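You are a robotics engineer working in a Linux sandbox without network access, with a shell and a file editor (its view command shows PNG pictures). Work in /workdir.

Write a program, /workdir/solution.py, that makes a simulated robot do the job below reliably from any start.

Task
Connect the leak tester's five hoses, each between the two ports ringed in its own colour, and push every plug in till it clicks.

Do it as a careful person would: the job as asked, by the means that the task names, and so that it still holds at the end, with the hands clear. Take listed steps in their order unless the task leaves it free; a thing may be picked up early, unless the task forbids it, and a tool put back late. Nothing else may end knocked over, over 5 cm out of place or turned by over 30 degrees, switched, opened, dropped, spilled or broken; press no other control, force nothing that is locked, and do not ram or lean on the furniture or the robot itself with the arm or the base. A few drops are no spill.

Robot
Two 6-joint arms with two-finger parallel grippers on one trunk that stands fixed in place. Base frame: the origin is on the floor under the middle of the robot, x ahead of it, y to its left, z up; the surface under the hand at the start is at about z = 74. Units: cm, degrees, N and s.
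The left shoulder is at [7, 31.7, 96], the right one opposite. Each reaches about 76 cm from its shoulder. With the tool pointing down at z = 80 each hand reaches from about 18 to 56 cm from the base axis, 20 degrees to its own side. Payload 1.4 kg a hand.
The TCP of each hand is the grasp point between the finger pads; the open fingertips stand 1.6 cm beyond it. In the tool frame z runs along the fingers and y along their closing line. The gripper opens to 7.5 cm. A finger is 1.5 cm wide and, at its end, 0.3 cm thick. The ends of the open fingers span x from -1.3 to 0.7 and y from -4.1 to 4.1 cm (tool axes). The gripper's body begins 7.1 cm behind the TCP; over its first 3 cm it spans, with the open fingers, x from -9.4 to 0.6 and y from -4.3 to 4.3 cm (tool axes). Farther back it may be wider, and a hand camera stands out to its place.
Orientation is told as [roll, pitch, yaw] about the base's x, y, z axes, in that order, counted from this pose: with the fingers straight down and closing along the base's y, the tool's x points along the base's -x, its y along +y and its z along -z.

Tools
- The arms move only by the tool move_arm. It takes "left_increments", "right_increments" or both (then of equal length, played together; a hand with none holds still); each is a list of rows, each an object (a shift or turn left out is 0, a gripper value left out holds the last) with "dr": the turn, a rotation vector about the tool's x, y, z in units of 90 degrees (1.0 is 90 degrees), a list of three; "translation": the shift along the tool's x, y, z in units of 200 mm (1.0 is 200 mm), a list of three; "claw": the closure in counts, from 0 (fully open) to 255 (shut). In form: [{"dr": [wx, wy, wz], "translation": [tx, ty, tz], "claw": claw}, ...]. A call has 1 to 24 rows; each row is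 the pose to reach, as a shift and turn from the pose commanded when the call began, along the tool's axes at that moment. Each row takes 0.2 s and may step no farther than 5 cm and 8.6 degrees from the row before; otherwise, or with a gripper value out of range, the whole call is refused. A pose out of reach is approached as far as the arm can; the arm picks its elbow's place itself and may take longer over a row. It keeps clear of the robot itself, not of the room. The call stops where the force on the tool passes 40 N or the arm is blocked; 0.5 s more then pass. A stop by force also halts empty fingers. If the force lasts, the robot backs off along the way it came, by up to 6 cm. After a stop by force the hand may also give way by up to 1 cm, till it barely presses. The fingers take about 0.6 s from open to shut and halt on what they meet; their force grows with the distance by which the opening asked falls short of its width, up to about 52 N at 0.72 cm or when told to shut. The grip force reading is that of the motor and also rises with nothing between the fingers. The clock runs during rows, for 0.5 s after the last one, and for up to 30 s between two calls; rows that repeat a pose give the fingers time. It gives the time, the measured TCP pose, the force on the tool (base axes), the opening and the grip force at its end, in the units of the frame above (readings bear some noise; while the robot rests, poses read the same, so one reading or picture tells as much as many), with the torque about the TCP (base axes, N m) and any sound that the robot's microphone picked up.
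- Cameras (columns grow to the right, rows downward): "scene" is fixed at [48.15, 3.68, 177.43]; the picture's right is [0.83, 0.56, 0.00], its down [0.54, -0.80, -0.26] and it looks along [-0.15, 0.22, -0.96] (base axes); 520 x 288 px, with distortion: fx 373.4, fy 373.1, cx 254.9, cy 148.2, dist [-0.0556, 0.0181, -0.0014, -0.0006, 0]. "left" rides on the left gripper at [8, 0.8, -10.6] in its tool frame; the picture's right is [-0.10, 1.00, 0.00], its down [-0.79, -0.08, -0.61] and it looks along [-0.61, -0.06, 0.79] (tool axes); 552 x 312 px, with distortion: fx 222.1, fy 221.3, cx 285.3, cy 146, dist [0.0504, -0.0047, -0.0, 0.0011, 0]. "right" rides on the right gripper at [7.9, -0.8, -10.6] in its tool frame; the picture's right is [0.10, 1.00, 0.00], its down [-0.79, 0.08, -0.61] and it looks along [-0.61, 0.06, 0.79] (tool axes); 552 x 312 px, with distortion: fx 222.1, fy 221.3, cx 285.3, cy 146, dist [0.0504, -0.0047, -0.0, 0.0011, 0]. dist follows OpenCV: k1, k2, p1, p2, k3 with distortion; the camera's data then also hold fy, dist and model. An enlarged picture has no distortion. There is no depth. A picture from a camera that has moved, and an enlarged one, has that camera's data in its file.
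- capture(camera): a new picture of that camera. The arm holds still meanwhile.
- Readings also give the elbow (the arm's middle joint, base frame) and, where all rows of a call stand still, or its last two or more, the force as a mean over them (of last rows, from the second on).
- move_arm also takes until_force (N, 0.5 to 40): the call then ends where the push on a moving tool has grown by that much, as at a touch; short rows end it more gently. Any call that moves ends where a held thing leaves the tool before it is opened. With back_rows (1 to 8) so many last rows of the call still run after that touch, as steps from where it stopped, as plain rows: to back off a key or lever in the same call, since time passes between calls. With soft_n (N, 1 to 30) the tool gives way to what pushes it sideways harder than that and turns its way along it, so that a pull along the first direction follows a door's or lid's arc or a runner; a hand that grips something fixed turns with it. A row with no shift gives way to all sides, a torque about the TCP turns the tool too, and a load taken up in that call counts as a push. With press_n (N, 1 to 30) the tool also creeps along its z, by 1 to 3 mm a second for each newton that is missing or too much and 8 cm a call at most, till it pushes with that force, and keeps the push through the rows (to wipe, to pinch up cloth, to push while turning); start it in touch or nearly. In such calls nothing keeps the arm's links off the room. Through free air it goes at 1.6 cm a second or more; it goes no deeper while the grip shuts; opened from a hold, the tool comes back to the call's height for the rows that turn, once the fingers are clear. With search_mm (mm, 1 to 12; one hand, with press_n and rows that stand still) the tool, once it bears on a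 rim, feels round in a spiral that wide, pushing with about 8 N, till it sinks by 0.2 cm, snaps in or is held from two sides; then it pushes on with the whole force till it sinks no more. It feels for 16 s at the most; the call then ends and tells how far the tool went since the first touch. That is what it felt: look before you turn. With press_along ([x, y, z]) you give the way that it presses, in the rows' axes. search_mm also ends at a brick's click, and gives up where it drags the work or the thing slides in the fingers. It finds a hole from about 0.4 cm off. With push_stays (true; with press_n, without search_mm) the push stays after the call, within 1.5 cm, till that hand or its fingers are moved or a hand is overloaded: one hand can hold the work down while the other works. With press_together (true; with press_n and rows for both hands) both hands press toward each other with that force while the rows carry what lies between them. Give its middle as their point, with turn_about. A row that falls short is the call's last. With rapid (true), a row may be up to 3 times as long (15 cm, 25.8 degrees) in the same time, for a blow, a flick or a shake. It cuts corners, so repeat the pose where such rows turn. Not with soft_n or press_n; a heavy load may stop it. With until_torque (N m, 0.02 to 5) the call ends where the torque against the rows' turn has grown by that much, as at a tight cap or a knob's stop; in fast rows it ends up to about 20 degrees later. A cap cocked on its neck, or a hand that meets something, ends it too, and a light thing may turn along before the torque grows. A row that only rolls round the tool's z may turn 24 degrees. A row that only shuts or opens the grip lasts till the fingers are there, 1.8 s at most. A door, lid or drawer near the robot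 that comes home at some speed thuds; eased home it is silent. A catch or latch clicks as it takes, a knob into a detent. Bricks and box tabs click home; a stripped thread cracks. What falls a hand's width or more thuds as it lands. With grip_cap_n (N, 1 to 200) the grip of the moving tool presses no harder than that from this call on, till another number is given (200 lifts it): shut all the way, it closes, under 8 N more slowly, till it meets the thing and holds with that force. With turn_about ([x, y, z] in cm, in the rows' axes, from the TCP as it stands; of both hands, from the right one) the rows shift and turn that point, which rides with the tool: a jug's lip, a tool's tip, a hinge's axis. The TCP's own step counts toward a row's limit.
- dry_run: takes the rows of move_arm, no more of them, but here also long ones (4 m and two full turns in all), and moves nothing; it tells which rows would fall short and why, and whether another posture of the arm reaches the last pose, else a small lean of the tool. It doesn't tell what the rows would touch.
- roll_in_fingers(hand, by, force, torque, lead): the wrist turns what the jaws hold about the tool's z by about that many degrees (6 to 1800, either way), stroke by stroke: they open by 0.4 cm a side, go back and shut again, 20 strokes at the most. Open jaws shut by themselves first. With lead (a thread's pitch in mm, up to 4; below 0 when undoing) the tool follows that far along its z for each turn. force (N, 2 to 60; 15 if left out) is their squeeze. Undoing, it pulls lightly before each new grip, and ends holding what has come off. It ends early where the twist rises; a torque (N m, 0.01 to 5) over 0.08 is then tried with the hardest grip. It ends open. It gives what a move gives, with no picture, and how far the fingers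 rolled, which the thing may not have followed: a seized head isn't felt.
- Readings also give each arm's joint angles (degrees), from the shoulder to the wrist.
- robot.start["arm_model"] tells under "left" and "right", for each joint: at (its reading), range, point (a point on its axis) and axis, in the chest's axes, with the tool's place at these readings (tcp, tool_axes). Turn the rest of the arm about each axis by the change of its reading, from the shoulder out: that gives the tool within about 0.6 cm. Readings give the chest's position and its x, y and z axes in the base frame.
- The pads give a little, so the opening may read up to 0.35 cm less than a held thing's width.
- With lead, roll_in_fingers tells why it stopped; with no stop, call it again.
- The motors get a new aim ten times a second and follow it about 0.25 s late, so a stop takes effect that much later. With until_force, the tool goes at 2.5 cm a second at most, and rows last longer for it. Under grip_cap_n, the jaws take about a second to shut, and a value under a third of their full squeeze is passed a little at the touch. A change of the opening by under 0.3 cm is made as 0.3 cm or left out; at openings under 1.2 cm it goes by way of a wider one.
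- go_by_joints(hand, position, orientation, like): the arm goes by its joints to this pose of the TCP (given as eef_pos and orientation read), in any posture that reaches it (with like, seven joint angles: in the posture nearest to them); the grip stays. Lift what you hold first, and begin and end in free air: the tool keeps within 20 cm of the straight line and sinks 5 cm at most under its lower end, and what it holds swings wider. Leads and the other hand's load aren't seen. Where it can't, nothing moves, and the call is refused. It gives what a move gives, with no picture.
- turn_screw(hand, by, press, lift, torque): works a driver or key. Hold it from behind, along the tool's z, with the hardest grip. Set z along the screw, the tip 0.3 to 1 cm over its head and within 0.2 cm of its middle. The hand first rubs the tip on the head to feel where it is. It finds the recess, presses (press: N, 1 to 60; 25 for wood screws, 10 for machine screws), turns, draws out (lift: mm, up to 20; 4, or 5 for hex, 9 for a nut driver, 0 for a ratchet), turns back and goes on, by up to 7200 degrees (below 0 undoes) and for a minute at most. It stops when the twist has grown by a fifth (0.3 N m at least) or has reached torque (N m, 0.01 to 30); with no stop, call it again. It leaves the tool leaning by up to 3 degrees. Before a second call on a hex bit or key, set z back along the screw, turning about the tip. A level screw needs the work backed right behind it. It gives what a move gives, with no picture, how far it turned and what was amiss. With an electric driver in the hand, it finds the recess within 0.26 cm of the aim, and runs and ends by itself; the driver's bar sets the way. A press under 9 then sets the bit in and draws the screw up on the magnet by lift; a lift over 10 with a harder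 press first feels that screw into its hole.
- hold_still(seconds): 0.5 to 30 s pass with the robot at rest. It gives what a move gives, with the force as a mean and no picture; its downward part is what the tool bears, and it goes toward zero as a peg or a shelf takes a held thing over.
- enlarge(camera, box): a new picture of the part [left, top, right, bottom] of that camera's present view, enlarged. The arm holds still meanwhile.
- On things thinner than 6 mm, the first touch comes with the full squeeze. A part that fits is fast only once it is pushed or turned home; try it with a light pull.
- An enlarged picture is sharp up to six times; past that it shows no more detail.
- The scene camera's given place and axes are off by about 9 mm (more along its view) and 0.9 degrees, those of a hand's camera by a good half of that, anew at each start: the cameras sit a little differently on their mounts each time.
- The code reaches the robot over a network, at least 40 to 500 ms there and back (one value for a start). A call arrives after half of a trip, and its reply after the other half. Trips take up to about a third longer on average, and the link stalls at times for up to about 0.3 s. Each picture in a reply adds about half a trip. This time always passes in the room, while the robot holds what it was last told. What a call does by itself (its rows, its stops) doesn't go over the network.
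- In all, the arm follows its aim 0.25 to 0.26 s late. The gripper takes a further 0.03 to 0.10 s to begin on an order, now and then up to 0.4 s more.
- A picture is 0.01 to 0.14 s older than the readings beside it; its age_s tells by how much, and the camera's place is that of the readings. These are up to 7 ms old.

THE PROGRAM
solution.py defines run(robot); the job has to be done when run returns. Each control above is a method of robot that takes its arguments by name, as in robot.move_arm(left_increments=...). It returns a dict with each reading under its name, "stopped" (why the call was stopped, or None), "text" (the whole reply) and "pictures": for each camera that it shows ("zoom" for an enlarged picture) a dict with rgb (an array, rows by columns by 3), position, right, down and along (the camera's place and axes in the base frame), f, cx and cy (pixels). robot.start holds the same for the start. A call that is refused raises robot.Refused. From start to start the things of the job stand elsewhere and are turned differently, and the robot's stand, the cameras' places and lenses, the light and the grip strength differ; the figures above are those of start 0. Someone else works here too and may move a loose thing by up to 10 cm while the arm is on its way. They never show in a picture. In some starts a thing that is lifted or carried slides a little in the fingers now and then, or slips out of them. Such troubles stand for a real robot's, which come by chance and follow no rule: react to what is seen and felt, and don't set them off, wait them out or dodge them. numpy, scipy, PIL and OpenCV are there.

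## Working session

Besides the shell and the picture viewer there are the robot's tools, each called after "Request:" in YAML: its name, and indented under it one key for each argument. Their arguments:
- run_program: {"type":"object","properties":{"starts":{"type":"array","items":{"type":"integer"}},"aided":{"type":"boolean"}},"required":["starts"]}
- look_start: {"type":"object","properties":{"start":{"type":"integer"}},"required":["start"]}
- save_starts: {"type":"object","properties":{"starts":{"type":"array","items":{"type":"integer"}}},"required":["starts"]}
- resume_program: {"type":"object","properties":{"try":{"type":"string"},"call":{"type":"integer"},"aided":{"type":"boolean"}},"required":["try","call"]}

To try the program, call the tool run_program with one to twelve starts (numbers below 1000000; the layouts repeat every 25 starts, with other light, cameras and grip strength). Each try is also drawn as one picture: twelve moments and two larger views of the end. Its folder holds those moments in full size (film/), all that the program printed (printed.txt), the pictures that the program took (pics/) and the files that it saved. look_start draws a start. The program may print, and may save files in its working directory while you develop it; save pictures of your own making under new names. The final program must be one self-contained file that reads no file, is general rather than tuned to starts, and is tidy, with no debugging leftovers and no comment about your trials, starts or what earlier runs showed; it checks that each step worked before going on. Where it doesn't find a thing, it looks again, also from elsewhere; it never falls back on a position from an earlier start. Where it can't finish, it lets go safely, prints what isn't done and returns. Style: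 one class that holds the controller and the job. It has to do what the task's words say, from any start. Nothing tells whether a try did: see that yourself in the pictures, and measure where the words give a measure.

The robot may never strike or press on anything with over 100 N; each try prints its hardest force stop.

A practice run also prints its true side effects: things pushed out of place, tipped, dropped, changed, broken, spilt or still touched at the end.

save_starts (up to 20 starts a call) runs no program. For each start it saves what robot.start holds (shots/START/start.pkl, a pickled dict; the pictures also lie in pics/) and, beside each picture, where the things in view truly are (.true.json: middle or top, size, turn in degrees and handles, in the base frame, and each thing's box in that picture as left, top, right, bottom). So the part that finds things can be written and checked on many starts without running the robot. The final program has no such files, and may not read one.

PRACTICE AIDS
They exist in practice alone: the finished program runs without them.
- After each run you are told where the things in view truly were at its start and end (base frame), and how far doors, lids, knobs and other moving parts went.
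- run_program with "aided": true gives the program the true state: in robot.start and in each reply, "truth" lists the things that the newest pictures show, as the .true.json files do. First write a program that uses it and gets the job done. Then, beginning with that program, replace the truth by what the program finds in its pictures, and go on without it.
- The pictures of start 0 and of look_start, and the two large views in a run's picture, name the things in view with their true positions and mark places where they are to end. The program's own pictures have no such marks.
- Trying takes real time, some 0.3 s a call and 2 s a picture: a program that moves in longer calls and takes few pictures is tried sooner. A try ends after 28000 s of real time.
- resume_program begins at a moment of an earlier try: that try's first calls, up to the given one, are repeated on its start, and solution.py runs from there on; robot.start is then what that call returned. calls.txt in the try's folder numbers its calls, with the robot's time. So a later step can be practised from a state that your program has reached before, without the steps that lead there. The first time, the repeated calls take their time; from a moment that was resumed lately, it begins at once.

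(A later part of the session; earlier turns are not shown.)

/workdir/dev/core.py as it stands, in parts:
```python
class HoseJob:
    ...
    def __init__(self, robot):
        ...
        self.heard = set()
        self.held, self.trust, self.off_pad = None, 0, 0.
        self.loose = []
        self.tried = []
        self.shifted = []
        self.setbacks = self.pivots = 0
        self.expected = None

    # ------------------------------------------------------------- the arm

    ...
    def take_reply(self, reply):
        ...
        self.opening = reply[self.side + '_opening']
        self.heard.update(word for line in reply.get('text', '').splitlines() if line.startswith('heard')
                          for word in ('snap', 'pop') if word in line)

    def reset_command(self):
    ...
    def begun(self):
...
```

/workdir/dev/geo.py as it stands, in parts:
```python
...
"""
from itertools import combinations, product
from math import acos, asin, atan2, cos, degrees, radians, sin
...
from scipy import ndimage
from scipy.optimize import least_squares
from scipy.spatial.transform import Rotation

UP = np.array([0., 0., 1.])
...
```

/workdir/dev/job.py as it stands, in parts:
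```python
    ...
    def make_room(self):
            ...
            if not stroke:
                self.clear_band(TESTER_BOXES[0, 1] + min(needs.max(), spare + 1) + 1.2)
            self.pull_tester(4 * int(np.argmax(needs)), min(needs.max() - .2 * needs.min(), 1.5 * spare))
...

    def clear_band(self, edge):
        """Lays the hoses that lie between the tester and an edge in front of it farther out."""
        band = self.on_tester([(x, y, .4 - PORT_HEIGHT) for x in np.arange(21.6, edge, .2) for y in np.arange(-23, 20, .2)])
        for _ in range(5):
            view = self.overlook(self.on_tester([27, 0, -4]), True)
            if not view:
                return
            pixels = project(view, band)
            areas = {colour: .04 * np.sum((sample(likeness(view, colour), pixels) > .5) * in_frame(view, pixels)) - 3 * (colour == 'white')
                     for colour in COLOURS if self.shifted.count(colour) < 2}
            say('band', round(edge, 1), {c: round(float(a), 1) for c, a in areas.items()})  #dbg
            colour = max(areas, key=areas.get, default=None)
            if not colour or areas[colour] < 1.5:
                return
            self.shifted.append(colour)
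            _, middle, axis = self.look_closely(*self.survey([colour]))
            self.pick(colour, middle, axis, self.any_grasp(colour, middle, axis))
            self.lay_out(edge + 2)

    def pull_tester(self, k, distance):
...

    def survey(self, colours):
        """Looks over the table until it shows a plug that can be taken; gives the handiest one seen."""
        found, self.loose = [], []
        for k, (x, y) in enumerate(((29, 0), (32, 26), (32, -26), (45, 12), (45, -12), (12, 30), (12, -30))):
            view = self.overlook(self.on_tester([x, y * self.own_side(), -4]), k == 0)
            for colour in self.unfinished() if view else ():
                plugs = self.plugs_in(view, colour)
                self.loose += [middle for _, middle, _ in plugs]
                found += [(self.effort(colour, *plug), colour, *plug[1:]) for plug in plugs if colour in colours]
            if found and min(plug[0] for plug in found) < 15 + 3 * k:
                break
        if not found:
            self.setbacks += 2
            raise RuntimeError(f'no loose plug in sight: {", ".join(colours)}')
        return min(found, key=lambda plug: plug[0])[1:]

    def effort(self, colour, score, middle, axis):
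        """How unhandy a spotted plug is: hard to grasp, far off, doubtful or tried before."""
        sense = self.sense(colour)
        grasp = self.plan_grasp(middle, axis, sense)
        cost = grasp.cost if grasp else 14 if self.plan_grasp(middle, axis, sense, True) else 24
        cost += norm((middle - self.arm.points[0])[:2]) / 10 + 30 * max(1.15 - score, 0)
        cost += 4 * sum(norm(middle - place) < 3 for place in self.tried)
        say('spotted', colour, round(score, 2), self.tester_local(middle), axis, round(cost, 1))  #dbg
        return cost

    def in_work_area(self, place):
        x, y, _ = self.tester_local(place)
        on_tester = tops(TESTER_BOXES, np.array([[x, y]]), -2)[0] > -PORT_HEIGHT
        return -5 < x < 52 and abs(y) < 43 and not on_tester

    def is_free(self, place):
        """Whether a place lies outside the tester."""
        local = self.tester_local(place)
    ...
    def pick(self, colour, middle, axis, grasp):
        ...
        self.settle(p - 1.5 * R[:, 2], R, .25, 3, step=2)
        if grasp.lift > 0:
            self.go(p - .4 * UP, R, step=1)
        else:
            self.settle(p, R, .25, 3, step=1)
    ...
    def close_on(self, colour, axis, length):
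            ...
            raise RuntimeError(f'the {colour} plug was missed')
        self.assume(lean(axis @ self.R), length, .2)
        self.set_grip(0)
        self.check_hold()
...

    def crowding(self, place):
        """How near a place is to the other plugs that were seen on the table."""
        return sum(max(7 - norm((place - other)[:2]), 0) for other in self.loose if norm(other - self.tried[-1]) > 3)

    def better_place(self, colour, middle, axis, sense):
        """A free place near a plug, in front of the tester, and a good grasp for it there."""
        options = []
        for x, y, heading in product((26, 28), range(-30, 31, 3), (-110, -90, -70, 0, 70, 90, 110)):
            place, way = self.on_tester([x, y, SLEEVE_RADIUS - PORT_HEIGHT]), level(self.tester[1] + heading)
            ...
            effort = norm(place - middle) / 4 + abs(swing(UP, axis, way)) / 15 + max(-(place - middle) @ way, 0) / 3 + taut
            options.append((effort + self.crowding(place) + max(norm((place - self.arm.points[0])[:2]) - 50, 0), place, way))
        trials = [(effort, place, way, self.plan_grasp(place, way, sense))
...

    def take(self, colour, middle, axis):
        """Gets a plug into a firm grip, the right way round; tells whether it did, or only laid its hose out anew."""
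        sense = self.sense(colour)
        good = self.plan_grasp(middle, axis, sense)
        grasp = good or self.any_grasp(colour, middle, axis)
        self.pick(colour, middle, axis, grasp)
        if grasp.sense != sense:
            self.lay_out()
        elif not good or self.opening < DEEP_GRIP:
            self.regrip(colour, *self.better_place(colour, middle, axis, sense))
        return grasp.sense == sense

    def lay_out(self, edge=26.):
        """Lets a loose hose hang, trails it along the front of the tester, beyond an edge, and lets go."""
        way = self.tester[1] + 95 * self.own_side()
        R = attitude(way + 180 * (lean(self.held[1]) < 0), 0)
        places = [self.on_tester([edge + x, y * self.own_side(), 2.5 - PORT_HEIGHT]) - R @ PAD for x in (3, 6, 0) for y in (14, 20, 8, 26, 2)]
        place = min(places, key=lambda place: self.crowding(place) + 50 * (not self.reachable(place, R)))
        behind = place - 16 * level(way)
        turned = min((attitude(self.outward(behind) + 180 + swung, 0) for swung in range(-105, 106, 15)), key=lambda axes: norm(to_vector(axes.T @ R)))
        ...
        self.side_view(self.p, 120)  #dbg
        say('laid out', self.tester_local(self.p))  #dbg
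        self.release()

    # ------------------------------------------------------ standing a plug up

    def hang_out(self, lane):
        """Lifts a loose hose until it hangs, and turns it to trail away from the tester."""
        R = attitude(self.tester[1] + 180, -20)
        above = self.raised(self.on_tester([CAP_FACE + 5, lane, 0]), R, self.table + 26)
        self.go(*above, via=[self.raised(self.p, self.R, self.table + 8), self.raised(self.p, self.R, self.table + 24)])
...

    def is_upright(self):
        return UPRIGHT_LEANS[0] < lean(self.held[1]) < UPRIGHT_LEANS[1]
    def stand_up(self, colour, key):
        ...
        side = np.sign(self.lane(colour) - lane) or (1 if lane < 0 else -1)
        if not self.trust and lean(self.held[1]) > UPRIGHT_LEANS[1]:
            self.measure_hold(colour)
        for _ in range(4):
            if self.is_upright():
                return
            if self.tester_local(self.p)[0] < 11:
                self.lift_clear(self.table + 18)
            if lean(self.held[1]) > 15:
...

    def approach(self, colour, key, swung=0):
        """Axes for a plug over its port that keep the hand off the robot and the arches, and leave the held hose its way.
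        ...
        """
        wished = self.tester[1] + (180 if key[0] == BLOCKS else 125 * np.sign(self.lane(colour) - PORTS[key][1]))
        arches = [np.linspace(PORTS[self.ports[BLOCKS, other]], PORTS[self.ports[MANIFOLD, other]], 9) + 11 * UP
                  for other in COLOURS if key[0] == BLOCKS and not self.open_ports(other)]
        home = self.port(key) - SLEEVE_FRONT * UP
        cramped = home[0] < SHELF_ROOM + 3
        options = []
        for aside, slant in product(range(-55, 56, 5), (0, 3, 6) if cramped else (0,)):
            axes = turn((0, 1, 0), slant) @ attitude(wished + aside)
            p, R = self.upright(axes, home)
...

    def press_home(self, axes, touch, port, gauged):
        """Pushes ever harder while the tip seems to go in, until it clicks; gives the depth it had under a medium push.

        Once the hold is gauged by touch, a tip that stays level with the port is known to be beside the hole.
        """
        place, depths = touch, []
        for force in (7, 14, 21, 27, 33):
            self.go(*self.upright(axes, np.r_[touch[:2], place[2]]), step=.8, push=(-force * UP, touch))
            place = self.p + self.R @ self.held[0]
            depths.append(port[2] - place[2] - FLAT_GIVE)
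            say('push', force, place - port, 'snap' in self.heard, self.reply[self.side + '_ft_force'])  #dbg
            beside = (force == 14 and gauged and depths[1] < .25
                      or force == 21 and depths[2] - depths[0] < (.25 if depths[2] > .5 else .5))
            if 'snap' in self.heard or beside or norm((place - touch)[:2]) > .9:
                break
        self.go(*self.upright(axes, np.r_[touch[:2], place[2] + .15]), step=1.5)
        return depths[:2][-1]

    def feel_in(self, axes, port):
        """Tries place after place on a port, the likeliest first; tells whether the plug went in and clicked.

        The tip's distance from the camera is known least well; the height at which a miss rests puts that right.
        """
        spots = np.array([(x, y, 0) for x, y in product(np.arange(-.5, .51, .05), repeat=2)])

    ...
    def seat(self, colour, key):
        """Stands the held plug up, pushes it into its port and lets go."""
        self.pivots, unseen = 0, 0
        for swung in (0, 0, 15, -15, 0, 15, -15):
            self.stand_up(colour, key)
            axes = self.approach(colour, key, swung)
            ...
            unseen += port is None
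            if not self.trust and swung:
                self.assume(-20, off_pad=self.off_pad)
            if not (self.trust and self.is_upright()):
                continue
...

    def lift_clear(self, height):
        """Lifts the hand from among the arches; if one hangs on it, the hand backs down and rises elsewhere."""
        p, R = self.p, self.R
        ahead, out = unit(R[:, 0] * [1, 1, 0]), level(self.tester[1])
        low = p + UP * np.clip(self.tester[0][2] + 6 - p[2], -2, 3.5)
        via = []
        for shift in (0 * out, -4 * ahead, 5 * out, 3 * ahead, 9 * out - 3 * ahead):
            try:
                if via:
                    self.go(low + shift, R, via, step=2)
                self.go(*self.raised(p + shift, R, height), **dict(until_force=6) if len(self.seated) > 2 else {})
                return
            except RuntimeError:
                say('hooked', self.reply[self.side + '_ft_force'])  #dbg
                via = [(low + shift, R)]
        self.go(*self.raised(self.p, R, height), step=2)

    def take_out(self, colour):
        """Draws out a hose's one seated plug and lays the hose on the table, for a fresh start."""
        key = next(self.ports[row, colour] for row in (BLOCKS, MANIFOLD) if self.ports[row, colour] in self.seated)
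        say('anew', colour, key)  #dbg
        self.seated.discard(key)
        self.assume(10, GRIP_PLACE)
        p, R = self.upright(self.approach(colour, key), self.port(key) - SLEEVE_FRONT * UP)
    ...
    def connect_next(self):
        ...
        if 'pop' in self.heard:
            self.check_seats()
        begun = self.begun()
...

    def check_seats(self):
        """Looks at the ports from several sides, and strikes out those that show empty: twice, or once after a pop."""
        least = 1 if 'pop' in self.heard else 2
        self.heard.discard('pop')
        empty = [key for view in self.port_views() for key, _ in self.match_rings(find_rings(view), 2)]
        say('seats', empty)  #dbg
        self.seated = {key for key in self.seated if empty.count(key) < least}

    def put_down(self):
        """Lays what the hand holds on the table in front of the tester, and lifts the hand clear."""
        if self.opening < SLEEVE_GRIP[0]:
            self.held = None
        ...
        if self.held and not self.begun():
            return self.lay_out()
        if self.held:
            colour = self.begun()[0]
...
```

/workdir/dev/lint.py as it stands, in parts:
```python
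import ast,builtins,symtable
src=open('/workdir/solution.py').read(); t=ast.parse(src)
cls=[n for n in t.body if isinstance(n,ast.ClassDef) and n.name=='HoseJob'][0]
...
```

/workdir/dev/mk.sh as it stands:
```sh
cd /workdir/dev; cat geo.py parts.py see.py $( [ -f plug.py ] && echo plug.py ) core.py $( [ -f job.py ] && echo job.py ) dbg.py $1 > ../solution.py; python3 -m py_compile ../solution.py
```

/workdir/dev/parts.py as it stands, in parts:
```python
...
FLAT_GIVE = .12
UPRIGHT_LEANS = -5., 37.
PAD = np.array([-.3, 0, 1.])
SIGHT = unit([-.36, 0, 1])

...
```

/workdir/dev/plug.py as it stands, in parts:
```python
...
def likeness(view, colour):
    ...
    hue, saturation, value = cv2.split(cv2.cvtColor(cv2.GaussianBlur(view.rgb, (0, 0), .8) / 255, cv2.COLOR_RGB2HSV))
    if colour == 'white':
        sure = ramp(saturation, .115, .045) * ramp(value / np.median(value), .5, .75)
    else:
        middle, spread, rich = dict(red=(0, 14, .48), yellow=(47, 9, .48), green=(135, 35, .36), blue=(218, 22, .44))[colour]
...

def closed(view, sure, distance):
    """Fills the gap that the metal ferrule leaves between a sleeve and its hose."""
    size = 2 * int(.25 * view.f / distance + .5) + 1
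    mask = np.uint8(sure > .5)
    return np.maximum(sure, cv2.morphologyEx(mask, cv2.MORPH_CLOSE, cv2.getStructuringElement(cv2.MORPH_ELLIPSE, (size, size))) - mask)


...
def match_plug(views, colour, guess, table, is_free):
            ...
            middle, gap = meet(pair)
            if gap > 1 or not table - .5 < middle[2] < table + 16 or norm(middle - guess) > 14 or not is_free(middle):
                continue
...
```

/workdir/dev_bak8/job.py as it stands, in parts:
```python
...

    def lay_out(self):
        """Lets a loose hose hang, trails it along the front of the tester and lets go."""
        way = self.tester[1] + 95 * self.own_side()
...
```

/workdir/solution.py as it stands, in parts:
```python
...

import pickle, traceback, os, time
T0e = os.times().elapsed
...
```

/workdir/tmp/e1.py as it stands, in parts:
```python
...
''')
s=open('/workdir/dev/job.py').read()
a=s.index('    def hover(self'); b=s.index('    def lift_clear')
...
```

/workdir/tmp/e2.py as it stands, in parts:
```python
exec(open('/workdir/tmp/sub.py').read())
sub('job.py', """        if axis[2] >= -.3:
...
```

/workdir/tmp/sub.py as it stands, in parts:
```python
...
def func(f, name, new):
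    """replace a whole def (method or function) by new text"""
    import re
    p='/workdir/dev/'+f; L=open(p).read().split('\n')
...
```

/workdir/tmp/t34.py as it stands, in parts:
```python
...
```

```bash
cd /workdir; cat > tmp/e10.py <<'EOF'
exec(open('/workdir/tmp/sub.py').read())
# ---- constants, helpers
sub('parts.py', "PAD = np.array([-.3, 0, 1.])\n", "PAD, FINGERTIPS = np.array([-.3, 0, 1.]), np.array([-.25, 0, 1.35])\n")
sub('parts.py', "UPRIGHT_LEANS = -5., 37.\n", "HOSE_RADIUS, PINCH_OPENING = .33, 2.8\nLEAST_LEAN, MOST_LEAN = {MANIFOLD: -5., BLOCKS: -12.}, 37.\n")
sub('geo.py', "from scipy.optimize import least_squares\n", "from scipy.optimize import least_squares\nfrom scipy.spatial.distance import cdist\n")
sub('geo.py', "from itertools import", "import re\nfrom itertools import")
sub('plug.py', "def closed(view, sure, distance):", '''def shows_hole(view, sures, colour, port):
    """How clearly a view shows a bare hole amid a ring of a colour, near a port: 1 at best."""
    places = port + np.array([(x, y, 0) for x, y in product(np.arange(-.6, .61, .1), repeat=2)])[:, None]

    def shown(image, *radii):
        pixels = project(view, places + np.concatenate([circle(np.zeros(3), radius, 16) for radius in radii]))
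        return (sample(image, pixels) * in_frame(view, pixels)).mean(1)

    bare = 1 - np.max(list(sures.values()), 0)
    return (shown(bare, .15, .35, .5) + shown(sures[colour], .9, 1.3) - shown(sures[colour], 1.95) / 2).max() - 1


def stretches(points):
    """Middles and directions of the thin, straight stretches among the points that show a hose."""
    found = []
    for gaps in cdist(points[::max(len(points) // 80, 1)], points):
        near = points[gaps < 1.6]
        if len(near) > 12:
            spreads, ways = np.linalg.eigh(np.cov(near.T))
            if spreads[2] > .6 and spreads[1] < .075:
                found.append((near.mean(0), ways[:, 2]))
    return found


def closed(view, sure, distance):''')

# ---- core
sub('core.py', '''        self.loose = []
        self.tried = []
        self.shifted = []
        self.setbacks = self.pivots = 0
''', '''        self.clutter = []
        self.tried = []
        self.setbacks = self.pivots = 0
''')
sub('core.py', '''        self.heard.update(word for line in reply.get('text', '').splitlines() if line.startswith('heard')
                          for word in ('snap', 'pop') if word in line)
''', '''        for sound in re.findall('snap|pop', ' '.join(re.findall('^heard.*', reply.get('text', ''), re.M))):
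            self.heard = self.heard - {'snap'} | {sound}
''')

# ---- job
func('job.py', 'clear_band', '''
    def clear_band(self, edge):
        """Draws the hoses that lie between the tester and an edge in front of it farther out."""
        for _ in range(5):
            self.clutter = []
            if not self.overlook(self.on_tester([27, 0, -4]), True):
                return
            inside = {}
            for colour, points in self.clutter:
                x, y, _ = self.tester_local(points).T
                inside[colour] = [(place, way) for place, way in stretches(points[(x < edge) & (y > -24) & (y < 20.5)])]
            colour = max(inside, key=lambda colour: len(inside[colour]))
            say('band', round(edge, 1), {c: len(s) for c, s in inside.items()})  #dbg
            if len(inside[colour]) < 6:
                return
            focus = np.mean([place for place, _ in inside[colour]], 0)
            least = edge + 1 - self.tester_local(focus)[0]
            self.drag_hose(colour, focus, [level(self.tester[1]) * (least + more) for more in np.arange(0, 5, .5)])
''')
func('job.py', 'overlook', '''
    def overlook(self, target, bare=False):
        """A view of the table around a place, if the arm can get one; notes where it shows the loose hoses.

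        A view of bare table also sets the white balance.
        """
        pose = self.viewpoint(target, [(self.outward(target) + 180, t, 0, d) for t in (-5, -15, -25, -35, -45) for d in (38, 44, 50)])
        if not pose:
            return None
        self.travel(*pose)
        view = self.look(target, 54)
        if bare:
            self.balance(view)
        self.keep('survey', view)  #dbg
        self.clutter += [(colour, self.hose_points(view, colour)) for colour in self.unfinished() if colour not in self.begun()]
        return view

    def hose_points(self, view, colour):
        """Places on the table, beside the tester, where a view shows a colour."""
        rows, columns = np.nonzero(likeness(view, colour)[::2, ::2] > .5)
        pixels = 2 * np.c_[columns, rows]
        points = on_plane(view, pixels, self.table + .4)
        beside = [self.is_free(on_plane(view, pixels, self.table + height)) for height in (.4, 2.5, 5)]
        return points[np.all(beside, 0) & (np.linalg.norm(points - view.origin, axis=1) < 65)]

    def crowding(self, colour, places):
        """How near the other loose hoses come to some places, from 0 to 2."""
        others = np.concatenate([np.zeros((5, 3))] + [points for other, points in self.clutter if other != colour])
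        return max(2.2 - np.sort(cdist(others[:, :2], np.reshape(places, (-1, 3))[:, :2]).min(1))[4], 0)
''')
func('job.py', 'survey', '''
    def survey(self, colours):
        """Looks over the table until it shows a plug that can be taken; gives the handiest one seen."""
        found, self.clutter = [], []
        for k, (x, y) in enumerate(((29, 0), (32, 26), (32, -26), (45, 12), (45, -12), (12, 30), (12, -30))):
            view = self.overlook(self.on_tester([x, y * self.own_side(), -4]), k == 0)
            found += [(self.effort(colour, *plug), colour, *plug[1:]) for colour in colours if view for plug in self.plugs_in(view, colour)]
            if found and min(plug[0] for plug in found) < 15 + 3 * k:
                break
        if not found:
            self.setbacks += 2
            raise RuntimeError(f'no loose plug in sight: {", ".join(colours)}')
        return min(found, key=lambda plug: plug[0])[1:]
''')
func('job.py', 'effort', '''
    def effort(self, colour, score, middle, axis):
        """How unhandy a spotted plug is: hard to grasp, far off, doubtful, crowded, tried before or better left till later."""
        sense = self.sense(colour)
        grasp = self.plan_grasp(middle, axis, sense)
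        cost = grasp.cost if grasp else 14 if self.plan_grasp(middle, axis, sense, True) else 24
        cost += norm((middle - self.arm.points[0])[:2]) / 10 + 30 * max(1.15 - score, 0) + 8 * self.crowding(colour, middle)
        cost += 4 * sum(norm(middle - place) < 3 for place in self.tried) + 8 * self.hinders(colour)
        say('spotted', colour, round(score, 2), self.tester_local(middle), axis, round(cost, 1), 'crowd', round(self.crowding(colour, middle), 1))  #dbg
        return cost

    def hinders(self, colour):
        """Whether a hose's arch would stand right under the hand as it brings another hose to the manifold."""
        crown = (self.port(self.ports[BLOCKS, colour]) + self.port(self.ports[MANIFOLD, colour])) / 2
        keys = [(other, self.ports[MANIFOLD, other]) for other in self.unfinished() if other != colour]
        return any(norm((self.port(key) - 5 * level(self.heading_at(other, key)) - crown)[:2]) < 2 for other, key in keys)
''')
func('job.py', 'is_free', '''
    def is_free(self, places):
        """Whether places lie outside the tester."""
        local = self.tester_local(np.reshape(places, (-1, 3)))
        return local[:, 2] > tops(TESTER_BOXES, local, 0)
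''')
sub('job.py', "return -5 < x < 52 and", "return -5 < x < 56 and")
func('job.py', 'plan_grasp', '''
    def can_grasp(self, p, R, opening, margin):
        """Whether the hand can come down to a pose at the table, clear of the tester."""
        points = p + hand_points(opening) @ R.T
        return (self.reachable(p, R, margin) and self.reachable(p - 4 * R[:, 2], R, 0)
                and (self.clearance(points, .5) > np.minimum(points[:, 2] - self.table, .4) - .01).all())

    def plan_grasp(self, middle, axis, sense, rough=False):
        """The best way to take a plug by its sleeve, with its tip towards the camera (sense 1) or away from it.

        A rough grasp serves only to move it. Where the hose rises towards the camera, the hand is set askew.
        """
        options = []
        for tilt, roll in product(range(-35, 26, 5), range(-35, 36, 5) if rough else range(-25, 26, 5)):
            R = turn(axis, roll) @ attitude(bearing(sense * axis), tilt)
            angle = lean(axis @ R)
            skew = -20 * np.sign(self.lens.origin[1]) * (-47 < angle < 0)
            if rough:
                cost = abs(roll) / 5 + abs(tilt) / 10
            elif -68 < angle < 81:
                cost = abs(roll) / 4 + (max(angle - 65, 0) / 4 if sense > 0 else 1 + abs(angle + 52) / 8 + abs(skew) / 10)
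            else:
                continue
            options += [SimpleNamespace(cost=cost + 5 * less, R=turn(UP, skew) @ R, sense=sense, opening=GRASP_OPENING - less + abs(skew) / 40)
                        for less in ((0, .5) if rough else (0,))]
        for grasp in sorted(options, key=lambda option: option.cost):
            p = middle - axis * (GRIP_PLACE - SLEEVE_MIDDLE - .35 * (axis[2] < -.3)) - grasp.R @ PAD
            grasp.lift = max(self.table - (p + hand_points(2 * SLEEVE_RADIUS) @ grasp.R.T)[:, 2].min(), 0)
            grasp.p = p + UP * grasp.lift
            if grasp.lift < (.6 if rough else .27) and self.can_grasp(grasp.p, grasp.R, grasp.opening, 5):
                return grasp
        return None
''')
func('job.py', 'any_grasp', '''
    def plan_pinch(self, place, way):
        """The least slanted pose whose fingertips close on a hose on the table, and its cost; or None."""
        slants = [(abs(roll) / 5 + abs(tilt) / 10, sense, tilt, roll) for sense, tilt, roll in product((1, -1), range(-30, 31, 15), range(-50, 51, 5))]
        for cost, sense, tilt, roll in sorted(slants):
            R = turn(way, roll) @ attitude(bearing(sense * way), tilt)
            p = place + .8 * R[2, 1] * R[:, 1] - R @ FINGERTIPS
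            p[2] += self.table - (p + hand_points(2 * HOSE_RADIUS) @ R.T)[:, 2].min()
            if self.can_grasp(p, R, PINCH_OPENING, 1):
                return cost, p, R
        return None

    def drag_hose(self, colour, focus, shifts):
        """Pinches a loose hose near a place and draws it over the table by the first of some shifts that has room."""
        points = np.concatenate([points for other, points in self.clutter if other == colour])
        options = [(norm(place - focus) / 3 + 8 * self.crowding(colour, place) + 4 * sum(norm(place - other) < 2 for other in self.tried)
                    + max(norm((place - self.arm.points[0])[:2]) - 64, 0), place, way) for place, way in stretches(points)]
        trials = [(effort, place, way, self.plan_pinch(place, way)) for effort, place, way in sorted(options, key=lambda option: option[0])[:40:3]]
        trials = [(effort + pinch[0], place, way, *pinch[1:]) for effort, place, way, pinch in trials if pinch]
        if not trials:
            self.tried += [focus] * 2
            raise RuntimeError(f'the {colour} hose is out of reach')
        _, place, way, p, R = min(trials, key=lambda trial: trial[0])
        self.tried.append(place)
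        shift = shifts[np.argmin([k / 10 + self.crowding(colour, [focus + shift, place + shift]) for k, shift in enumerate(shifts)])]
        self.claw = claw_for(PINCH_OPENING)
        self.travel(p + 3.5 * UP, R, tolerance=.6)
        view = self.look(place, 14)
        self.keep('pinch', view, colour=colour, middle=place, axis=way)  #dbg
        along, aside, _ = ((self.hose_points(view, colour) - place) @ plug_axes(way).T).T
        aside = aside[(np.abs(along) < 1.5) & (np.abs(aside) < 1.6)]
        if len(aside) < 20:
            raise RuntimeError(f'the {colour} hose has moved')
        p = p + plug_axes(way)[1] * np.median(aside)
        self.settle(p + 2 * UP, R, .25, 3, step=2)
        self.go(p + UP * abs(R[2, 1]), R, step=1, push=(-3 * UP, place))
        say('pinch', colour, self.tester_local(place), round(degrees(acos(-R[2, 2]))), 'aside', np.median(aside).round(2), self.p - p, 'shift', shift)  #dbg
        self.side_view(place, 30)  #dbg
        self.set_grip(0, 8)
        say('pinched', self.opening)  #dbg
        if self.opening < HOSE_RADIUS:
            raise RuntimeError(f'the {colour} hose was missed')
        self.go(*self.raised(p + shift, R, self.table + 1.5), step=2)
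        self.side_view(place, 60)  #dbg
        self.release()

    def fetch(self, colour, middle):
        """Draws a hose whose plug cannot be grasped where it lies towards the front of the tester."""
        self.clutter = []
        if colour in self.begun() or not self.overlook(middle):
            self.tried += [middle] * 2
            self.setbacks += 2
            raise RuntimeError(f'the {colour} plug is out of reach')
        y = self.tester_local(middle)[1]
        gap = self.on_tester([29, np.clip(y, -15, 15), 0]) * [1, 1, 0] - middle * [1, 1, 0]
        self.drag_hose(colour, middle, [unit(gap) * np.clip(norm(gap), 5, 12) * share for share in (1, .85, 1.15, .7, .55)])
''')
sub('job.py', '''        if grasp.lift > 0:
            self.go(p - .4 * UP, R, step=1)
''', '''        if grasp.lift > 0:
            self.go(p, R, step=1, push=(-3.5 * UP, middle))
''')
func('job.py', 'crowding_old', '') if False else None
s=open('/workdir/dev/job.py').read()
old='''    def crowding(self, place):
        """How near a place is to the other plugs that were seen on the table."""
        return sum(max(7 - norm((place - other)[:2]), 0) for other in self.loose if norm(other - self.tried[-1]) > 3)

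'''
assert old in s; open('/workdir/dev/job.py','w').write(s.replace(old,''))
sub('job.py', "options.append((effort + self.crowding(place) + max(", "effort += 6 * self.crowding(colour, place + np.outer((-2, 0, 2), way))\n            options.append((effort + max(")
sub('job.py', "product((26, 28), range(-30, 31, 3), (-110", "product((26, 28, 31), range(-30, 31, 3), (-110")
func('job.py', 'take', '''
    def take(self, colour, middle, axis):
        """Gets a plug into a firm grip, the right way round; tells whether it did, or only moved its hose."""
        sense = self.sense(colour)
        good = self.plan_grasp(middle, axis, sense)
        grasp = good or self.plan_grasp(middle, axis, sense, True) or sense > 0 and self.plan_grasp(middle, axis, -1, True)
        if not grasp:
            self.fetch(colour, middle)
            return False
        self.pick(colour, middle, axis, grasp)
        if grasp.sense != sense:
            self.expected = self.lay_out()
        elif not good or self.opening < DEEP_GRIP:
            self.regrip(colour, *self.better_place(colour, middle, axis, sense))
        return grasp.sense == sense
''')
sub('job.py', '''    def lay_out(self, edge=26.):
        """Lets a loose hose hang, trails it along the front of the tester, beyond an edge, and lets go."""''', '''    def lay_out(self):
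        """Lets a loose hose hang, trails it along the front of the tester and lets go; gives its plug's colour and pose."""''')
sub('job.py', '''        places = [self.on_tester([edge + x, y * self.own_side(), 2.5 - PORT_HEIGHT]) - R @ PAD for x in (3, 6, 0) for y in (14, 20, 8, 26, 2)]
        place = min(places, key=lambda place: self.crowding(place) + 50 * (not self.reachable(place, R)))
''', '''        places = [self.on_tester([x, y * self.own_side(), 2.5 - PORT_HEIGHT]) - R @ PAD for x in (29, 32, 26) for y in (14, 20, 8, 26, 2)]
        place = min(places, key=lambda place: self.crowding(self.colour, place + np.outer((-3, 0, 2), level(way))) + 50 * (not self.reachable(place, R)))
''')
sub('job.py', '''        say('laid out', self.tester_local(self.p))  #dbg
        self.release()
''', '''        say('laid out', self.tester_local(self.p))  #dbg
        self.release()
        return self.colour, place + R @ PAD - 1.8 * UP, level(way)
''')
sub('job.py', '''        self.assume(lean(axis @ self.R), length, .2)
''', '''        self.colour = colour
        self.assume(lean(axis @ self.R), length, .2)
''')
sub('core.py', "self.held, self.trust, self.off_pad = None, 0, 0.", "self.colour, self.held, self.trust, self.off_pad = None, None, 0, 0.")
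sub('job.py', '''"""Lifts a loose hose until it hangs, and turns it to trail away from the tester."""''', '''"""Lifts a loose hose until it hangs, and turns it to trail away from the tester, beyond the other hoses."""''')
sub('job.py', "self.on_tester([CAP_FACE + 5, lane, 0]), R, self.table + 26)", "self.on_tester([CAP_FACE + 12, lane, 0]), R, self.table + 26)")
func('job.py', 'is_upright', '''
    def is_upright(self, key):
        return LEAST_LEAN[key[0]] < lean(self.held[1]) < MOST_LEAN
''')
sub('job.py', "lean(self.held[1]) > UPRIGHT_LEANS[1]:", "lean(self.held[1]) > MOST_LEAN:")
s=open('/workdir/dev/job.py').read(); open('/workdir/dev/job.py','w').write(s.replace('self.is_upright()','self.is_upright(key)'))
sub('job.py', '''    def approach(self, colour, key, swung=0):''', '''    def heading_at(self, colour, key):
        """The hand's heading at a port that suits the way in which the held hose leaves it."""
        return self.tester[1] + (180 if key[0] == BLOCKS else 125 * np.sign(self.lane(colour) - PORTS[key][1]))

    def approach(self, colour, key, swung=0):''')
sub('job.py', '''        wished = self.tester[1] + (180 if key[0] == BLOCKS else 125 * np.sign(self.lane(colour) - PORTS[key][1]))
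''', '')
sub('job.py', "attitude(wished + aside)", "attitude(self.heading_at(colour, key) + aside)")
sub('job.py', "cramped = home[0] < SHELF_ROOM + 3", "cramped = home[0] < SHELF_ROOM + 3 + 9 * (key[0] == BLOCKS)")
func('job.py', 'press_home', '''
    def press_home(self, axes, touch, port, gauged):
        """Pushes ever harder while the tip seems to go in, until it clicks; gives the depth it had under a medium push.

        Once the hold is gauged by touch, a tip that stays level with the port is known to be beside the hole.
        """
        place, depths = touch, []
        for force in (7, 14, 21, 26, 31):
            try:
                self.go(*self.upright(axes, np.r_[touch[:2], place[2]]), step=.8, push=(-force * UP, touch))
            except RuntimeError:
                if 'snap' not in self.heard:
                    raise
            place = self.p + self.R @ self.held[0]
            depths.append(port[2] - place[2] - FLAT_GIVE)
            say('push', force, place - port, 'snap' in self.heard, self.reply[self.side + '_ft_force'])  #dbg
            beside = (force == 14 and gauged and depths[1] < .25
                      or force == 21 and depths[2] - depths[0] < (.25 if depths[2] > .5 else .5))
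            if 'snap' in self.heard or beside or norm((place - touch)[:2]) > .9:
                break
        if not self.reply['stopped']:
            self.go(*self.upright(axes, np.r_[touch[:2], place[2] + .15]), step=1.5)
        return depths[:2][-1]
''')
sub('job.py', '''        self.pivots, unseen = 0, 0
        for swung in (0, 0, 15, -15, 0, 15, -15):
''', '''        self.pivots = unseen = unsure = 0
        for swung in (0, 0, 15, -15, 0, 15, -15):
''')
sub('job.py', '''            if not self.trust and swung:
                self.assume(-20, off_pad=self.off_pad)
''', '''            unsure += not self.trust
            if unsure > 4:
                raise RuntimeError(f'the {colour} plug does not show in the fingers')
            if not self.trust and swung:
                self.assume(-20, off_pad=self.off_pad)
''')
sub('job.py', '''                self.expected = None
                self.set_grip(GRASP_OPENING)
''', '''                self.expected, self.tried = None, []
                self.set_grip(GRASP_OPENING)
''')
func('job.py', 'lift_clear', '''
    def lift_clear(self, height):
        """Lifts the hand from among the arches; if one hangs on it, the hand backs down and rises elsewhere."""
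        ahead, R = unit(self.R[:, 0] * [1, 1, 0]), self.R
        pad = self.p + R @ PAD
        low = np.r_[pad[:2], max(self.tester[0][2] + 6, pad[2] - 2)]
        via = []
        for shift, swung in ((0, 0), (7, 0), (0, 60), (0, -60), (-6, 0)):
            place, axes = low + shift * ahead, turn(UP, swung) @ R
            place[0] = max(place[0], min(low[0], SHELF_ROOM))
            pose = place - axes @ PAD, axes
            try:
                if via and self.reachable(*pose):
                    self.go(*pose, via, step=2)
                elif via:
                    continue
                self.go(*self.raised(*pose, height), **dict(until_force=6) if len(self.seated) > 2 else {})
                return
            except RuntimeError:
                say('hooked', self.reply[self.side + '_ft_force'])  #dbg
                via = [pose]
        self.go(*self.raised(self.p, self.R, height), step=2)
''')
func('job.py', 'check_seats', '''
    def check_seats(self):
        """Looks at the ports from several sides, and strikes out those that show an empty hole."""
        least = .65 if 'pop' in self.heard else .72
        self.heard.discard('pop')
        for view in self.port_views():
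            sures = {colour: likeness(view, colour) for colour in COLOURS}
            holes = {key: shows_hole(view, sures, colour, self.port(key)) for (_, colour), key in self.ports.items() if key in self.seated}
            say('seats', [(k, round(float(h), 2)) for k, h in holes.items() if h > .5])  #dbg
            self.seated = {key for key in holes if holes[key] < least}
''')
sub('job.py', "            return self.lay_out()\n", "            self.lay_out()\n            return\n")
sub('plug.py', "or not is_free(middle):", "or not is_free(middle)[0]:")
EOF
python3 tmp/e10.py && sh dev/mk.sh x5.py && python3 dev/lint.py; grep -n "any_grasp\|self.loose\|UPRIGHT_LEANS\|self.shifted" dev/*.py
```

```text
undefined attrs {'keep', 'seen', 'mark', 'side_view', 'trace'} unused methods {'__init__', 'work'}
unused globals {'run', 'time'}
```

```bash
cd /workdir; cat > tmp/t42.py <<'EOF'
exec(open('/workdir/dev/load.py').read())
src=open('/workdir/solution.py').read(); src=src[:src.index('import pickle, traceback')]
exec(src); say=print
ims=[]
for run,ns in (('034_start25',[0,1]),('034_start35',[0]),('034_start36',[0,-1]),('034_start45',[0,-2]),('034_start46',[0])):
    V=[v for v in each(run) if v.tag=='survey']
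    for n in ns:
        v=V[n]; j=HoseJob.__new__(HoseJob); j.tester=v.tester; j.table=v.table
        im=np.ascontiguousarray(np.uint8(v.rgb))
        t=time.time()
        for c,col in zip(COLOURS,((255,0,255),(255,128,0),(0,255,0),(0,255,255),(255,0,0))):
            P=j.hose_points(v,c); S=stretches(P)
            for px in project(v,P): im[int(px[1]+.5),int(px[0]+.5)]=(0,0,0)
            for m,w in S:
                a,b=project(v,np.array([m-.3*w,m+.3*w])); cv2.line(im,tuple(map(int,a)),tuple(map(int,b)),col,1)
            print(run,n,c,len(P),len(S),end=' | ')
        print(round(time.time()-t,2)); ims.append(im)
sheet(ims,2)
EOF
python3 tmp/t42.py
```

```text
034_start25 0 red 468 50 | 034_start25 0 yellow 473 0 | 034_start25 0 green 325 45 | 034_start25 0 blue 381 58 | 034_start25 0 white 1567 19 | 0.03
034_start25 1 red 495 42 | 034_start25 1 yellow 506 11 | 034_start25 1 green 345 48 | 034_start25 1 blue 416 57 | 034_start25 1 white 2991 16 | 0.03
034_start35 0 red 575 53 | 034_start35 0 yellow 423 57 | 034_start35 0 green 311 65 | 034_start35 0 blue 465 65 | 034_start35 0 white 2243 18 | 0.03
034_start36 0 red 441 61 | 034_start36 0 yellow 387 48 | 034_start36 0 green 308 50 | 034_start36 0 blue 411 54 | 034_start36 0 white 3695 9 | 0.03
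034_start36 -1 red 0 0 | 034_start36 -1 yellow 0 0 | 034_start36 -1 green 0 0 | 034_start36 -1 blue 0 0 | 034_start36 -1 white 9333 2 | 0.03
034_start45 0 red 409 59 | 034_start45 0 yellow 411 49 | 034_start45 0 green 368 52 | 034_start45 0 blue 441 58 | 034_start45 0 white 2179 13 | 0.03
034_start45 -2 red 3 0 | 034_start45 -2 yellow 0 0 | 034_start45 -2 green 0 0 | 034_start45 -2 blue 57 0 | 034_start45 -2 white 3484 1 | 0.02
034_start46 0 red 516 66 | 034_start46 0 yellow 358 33 | 034_start46 0 green 343 50 | 034_start46 0 blue 342 53 | 034_start46 0 white 2845 8 | 0.03
```

View /workdir/tmp/a.png

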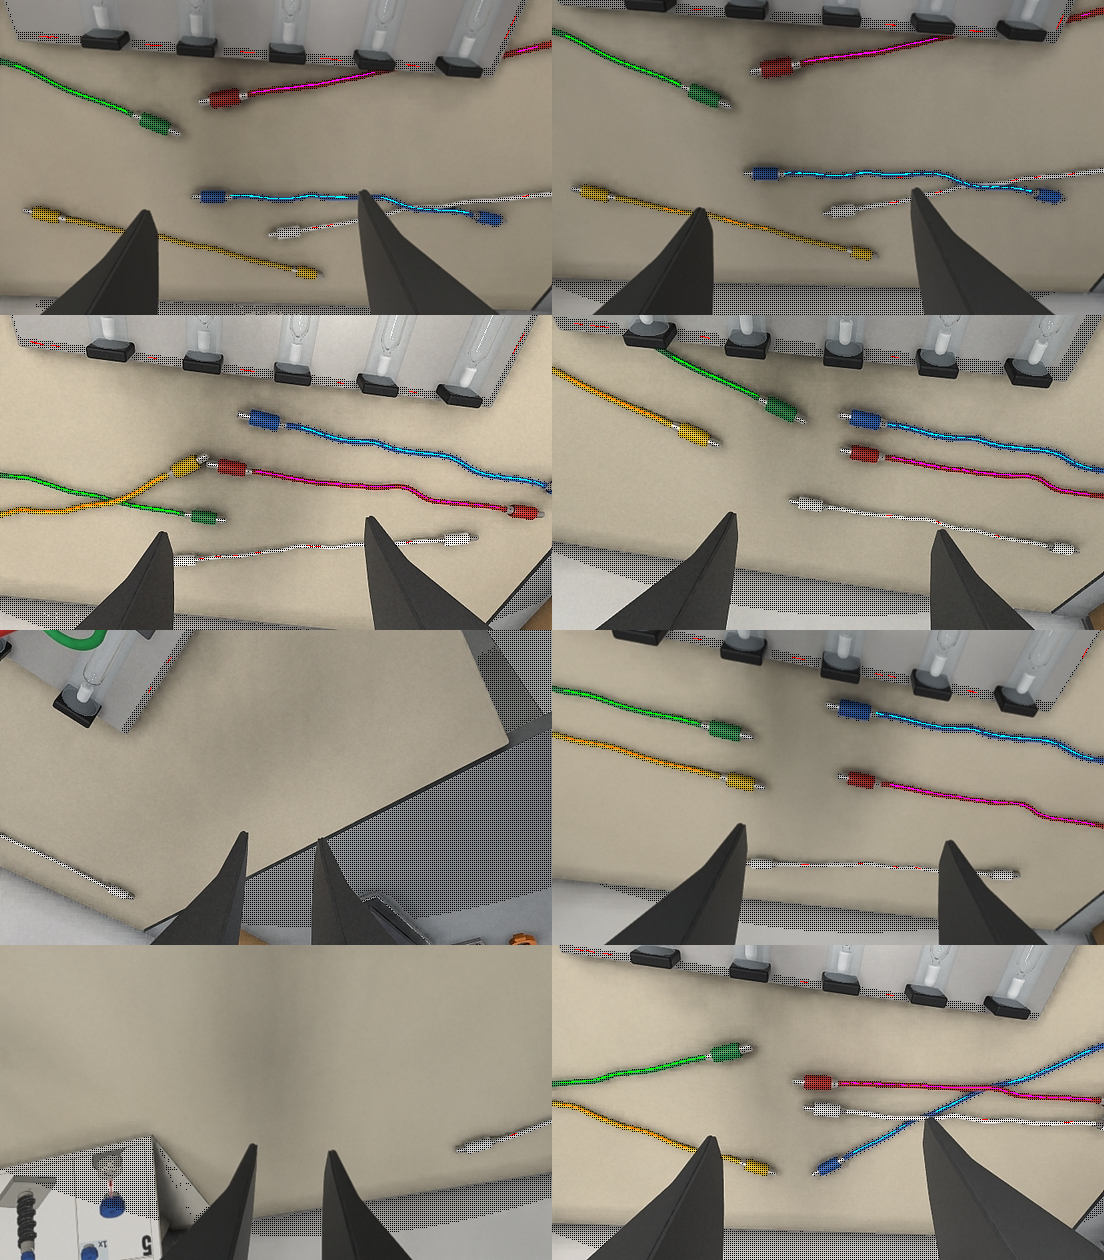

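```bash
cd /workdir; cat > tmp/e11.py <<'EOF'
exec(open('/workdir/tmp/sub.py').read())
func('job.py', 'hose_points', '''
    def hose_points(self, view, colour):
        """Places on the table, beside the tester, where a view shows a hose."""
        pixels = hose_pixels(view, colour, norm(on_plane(view, view.centre, self.table) - view.origin))
        points = on_plane(view, pixels, self.table + .4)
        beside = [self.is_free(on_plane(view, pixels, self.table + height), 1.2 * (colour == 'white')) for height in (.4, 2.5, 5)]
        return points[np.all(beside, 0) & (np.linalg.norm(points - view.origin, axis=1) < 65)]
''')
func('job.py', 'is_free', '''
    def is_free(self, places, margin=0.):
        """Whether places lie outside the tester."""
        local = self.tester_local(np.reshape(places, (-1, 3)))
        return local[:, 2] > tops(TESTER_BOXES, local, margin)
''')
sub('plug.py', '''    size = 2 * int(.25 * view.f / distance + .5) + 1
    mask = np.uint8(sure > .5)
    return np.maximum(sure, cv2.morphologyEx(mask, cv2.MORPH_CLOSE, cv2.getStructuringElement(cv2.MORPH_ELLIPSE, (size, size))) - mask)
''', '''    mask = np.uint8(sure > .5)
    return np.maximum(sure, cv2.morphologyEx(mask, cv2.MORPH_CLOSE, disc(.25 * view.f / distance)) - mask)
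''')
sub('plug.py', "def stretches(points):", '''def disc(radius):
    return cv2.getStructuringElement(cv2.MORPH_ELLIPSE, (2 * int(radius + .5) + 1,) * 2)


def hose_pixels(view, colour, distance):
    """Every other pixel of what has a colour and is as long and thin as a hose or its sleeve at about a distance."""
    scale = view.f / distance / 2
    mask = np.uint8(likeness(view, colour)[::2, ::2] > .5)
    mask[cv2.dilate(cv2.erode(mask, disc(1.2 * scale)), disc(2 * scale)) > 0] = 0
    _, labels, boxes, _ = cv2.connectedComponentsWithStats(mask)
    rows, columns = np.nonzero(mask & (np.hypot(boxes[:, 2], boxes[:, 3]) > (4 if colour == 'white' else 1.5) * scale)[labels])
    return 2 * np.c_[columns, rows]


def stretches(points):''')
sub('plug.py', "spreads[1] < .075", "spreads[1] < .1")
EOF
python3 tmp/e11.py && sh dev/mk.sh x5.py && python3 tmp/t42.py
```

```text
034_start25 0 red 468 50 | 034_start25 0 yellow 473 40 | 034_start25 0 green 325 45 | 034_start25 0 blue 381 58 | 034_start25 0 white 480 21 | 0.04
034_start25 1 red 495 44 | 034_start25 1 yellow 506 47 | 034_start25 1 green 345 48 | 034_start25 1 blue 416 58 | 034_start25 1 white 299 64 | 0.04
034_start35 0 red 575 53 | 034_start35 0 yellow 423 57 | 034_start35 0 green 311 65 | 034_start35 0 blue 462 66 | 034_start35 0 white 512 29 | 0.04
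034_start36 0 red 441 63 | 034_start36 0 yellow 257 66 | 034_start36 0 green 308 52 | 034_start36 0 blue 411 55 | 034_start36 0 white 320 46 | 0.03
034_start36 -1 red 0 0 | 034_start36 -1 yellow 0 0 | 034_start36 -1 green 0 0 | 034_start36 -1 blue 0 0 | 034_start36 -1 white 149 82 | 0.02
034_start45 0 red 409 59 | 034_start45 0 yellow 411 52 | 034_start45 0 green 242 64 | 034_start45 0 blue 314 94 | 034_start45 0 white 293 44 | 0.03
034_start45 -2 red 0 0 | 034_start45 -2 yellow 0 0 | 034_start45 -2 green 0 0 | 034_start45 -2 blue 0 0 | 034_start45 -2 white 151 46 | 0.02
034_start46 0 red 516 68 | 034_start46 0 yellow 358 55 | 034_start46 0 green 343 51 | 034_start46 0 blue 342 53 | 034_start46 0 white 364 60 | 0.03
```

View /workdir/tmp/a.png

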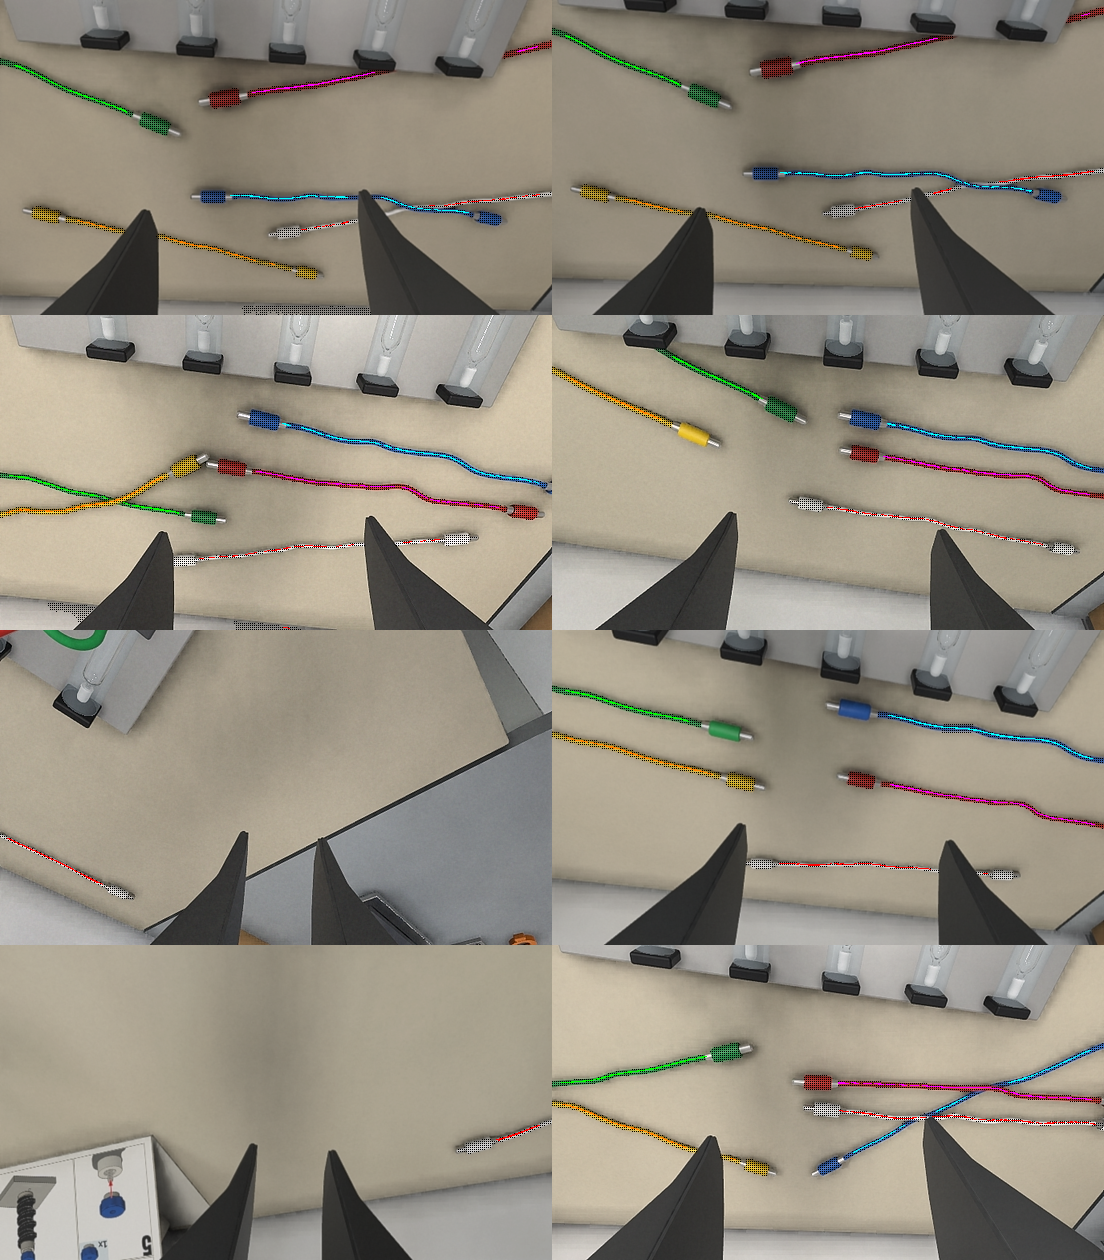

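```bash
cd /workdir; cat > tmp/e12.py <<'EOF'
exec(open('/workdir/tmp/sub.py').read())
sub('plug.py', '''    mask[cv2.dilate(cv2.erode(mask, disc(1.2 * scale)), disc(2 * scale)) > 0] = 0
''', '''    if colour == 'white':
        mask[cv2.dilate(cv2.erode(mask, disc(1.4 * scale)), disc(2.2 * scale)) > 0] = 0
''')
EOF
python3 tmp/e12.py; cat > dev/x7.py <<'EOF'
def run(robot):
    global SIDE
    j = begin(robot)
    SIDE = j.scene['along'][2] > -.75
    try:
        j.prepare()
        if j.side == 'left':
            j.attempt(j.make_room)
            j.overlook(j.on_tester([29, 0, -4]), True)
        else:
            def one():
                j.mark()
                plug = j.look_closely(*j.survey(['white']))
                return j.take(*plug)
            for _ in range(4):
                r = j.attempt(one)
                if r: break
                if r is None: j.let_go()
            j.let_go()
    except Exception: say(traceback.format_exc())
EOF
sh dev/mk.sh x7.py
```

```text
(no output)
```

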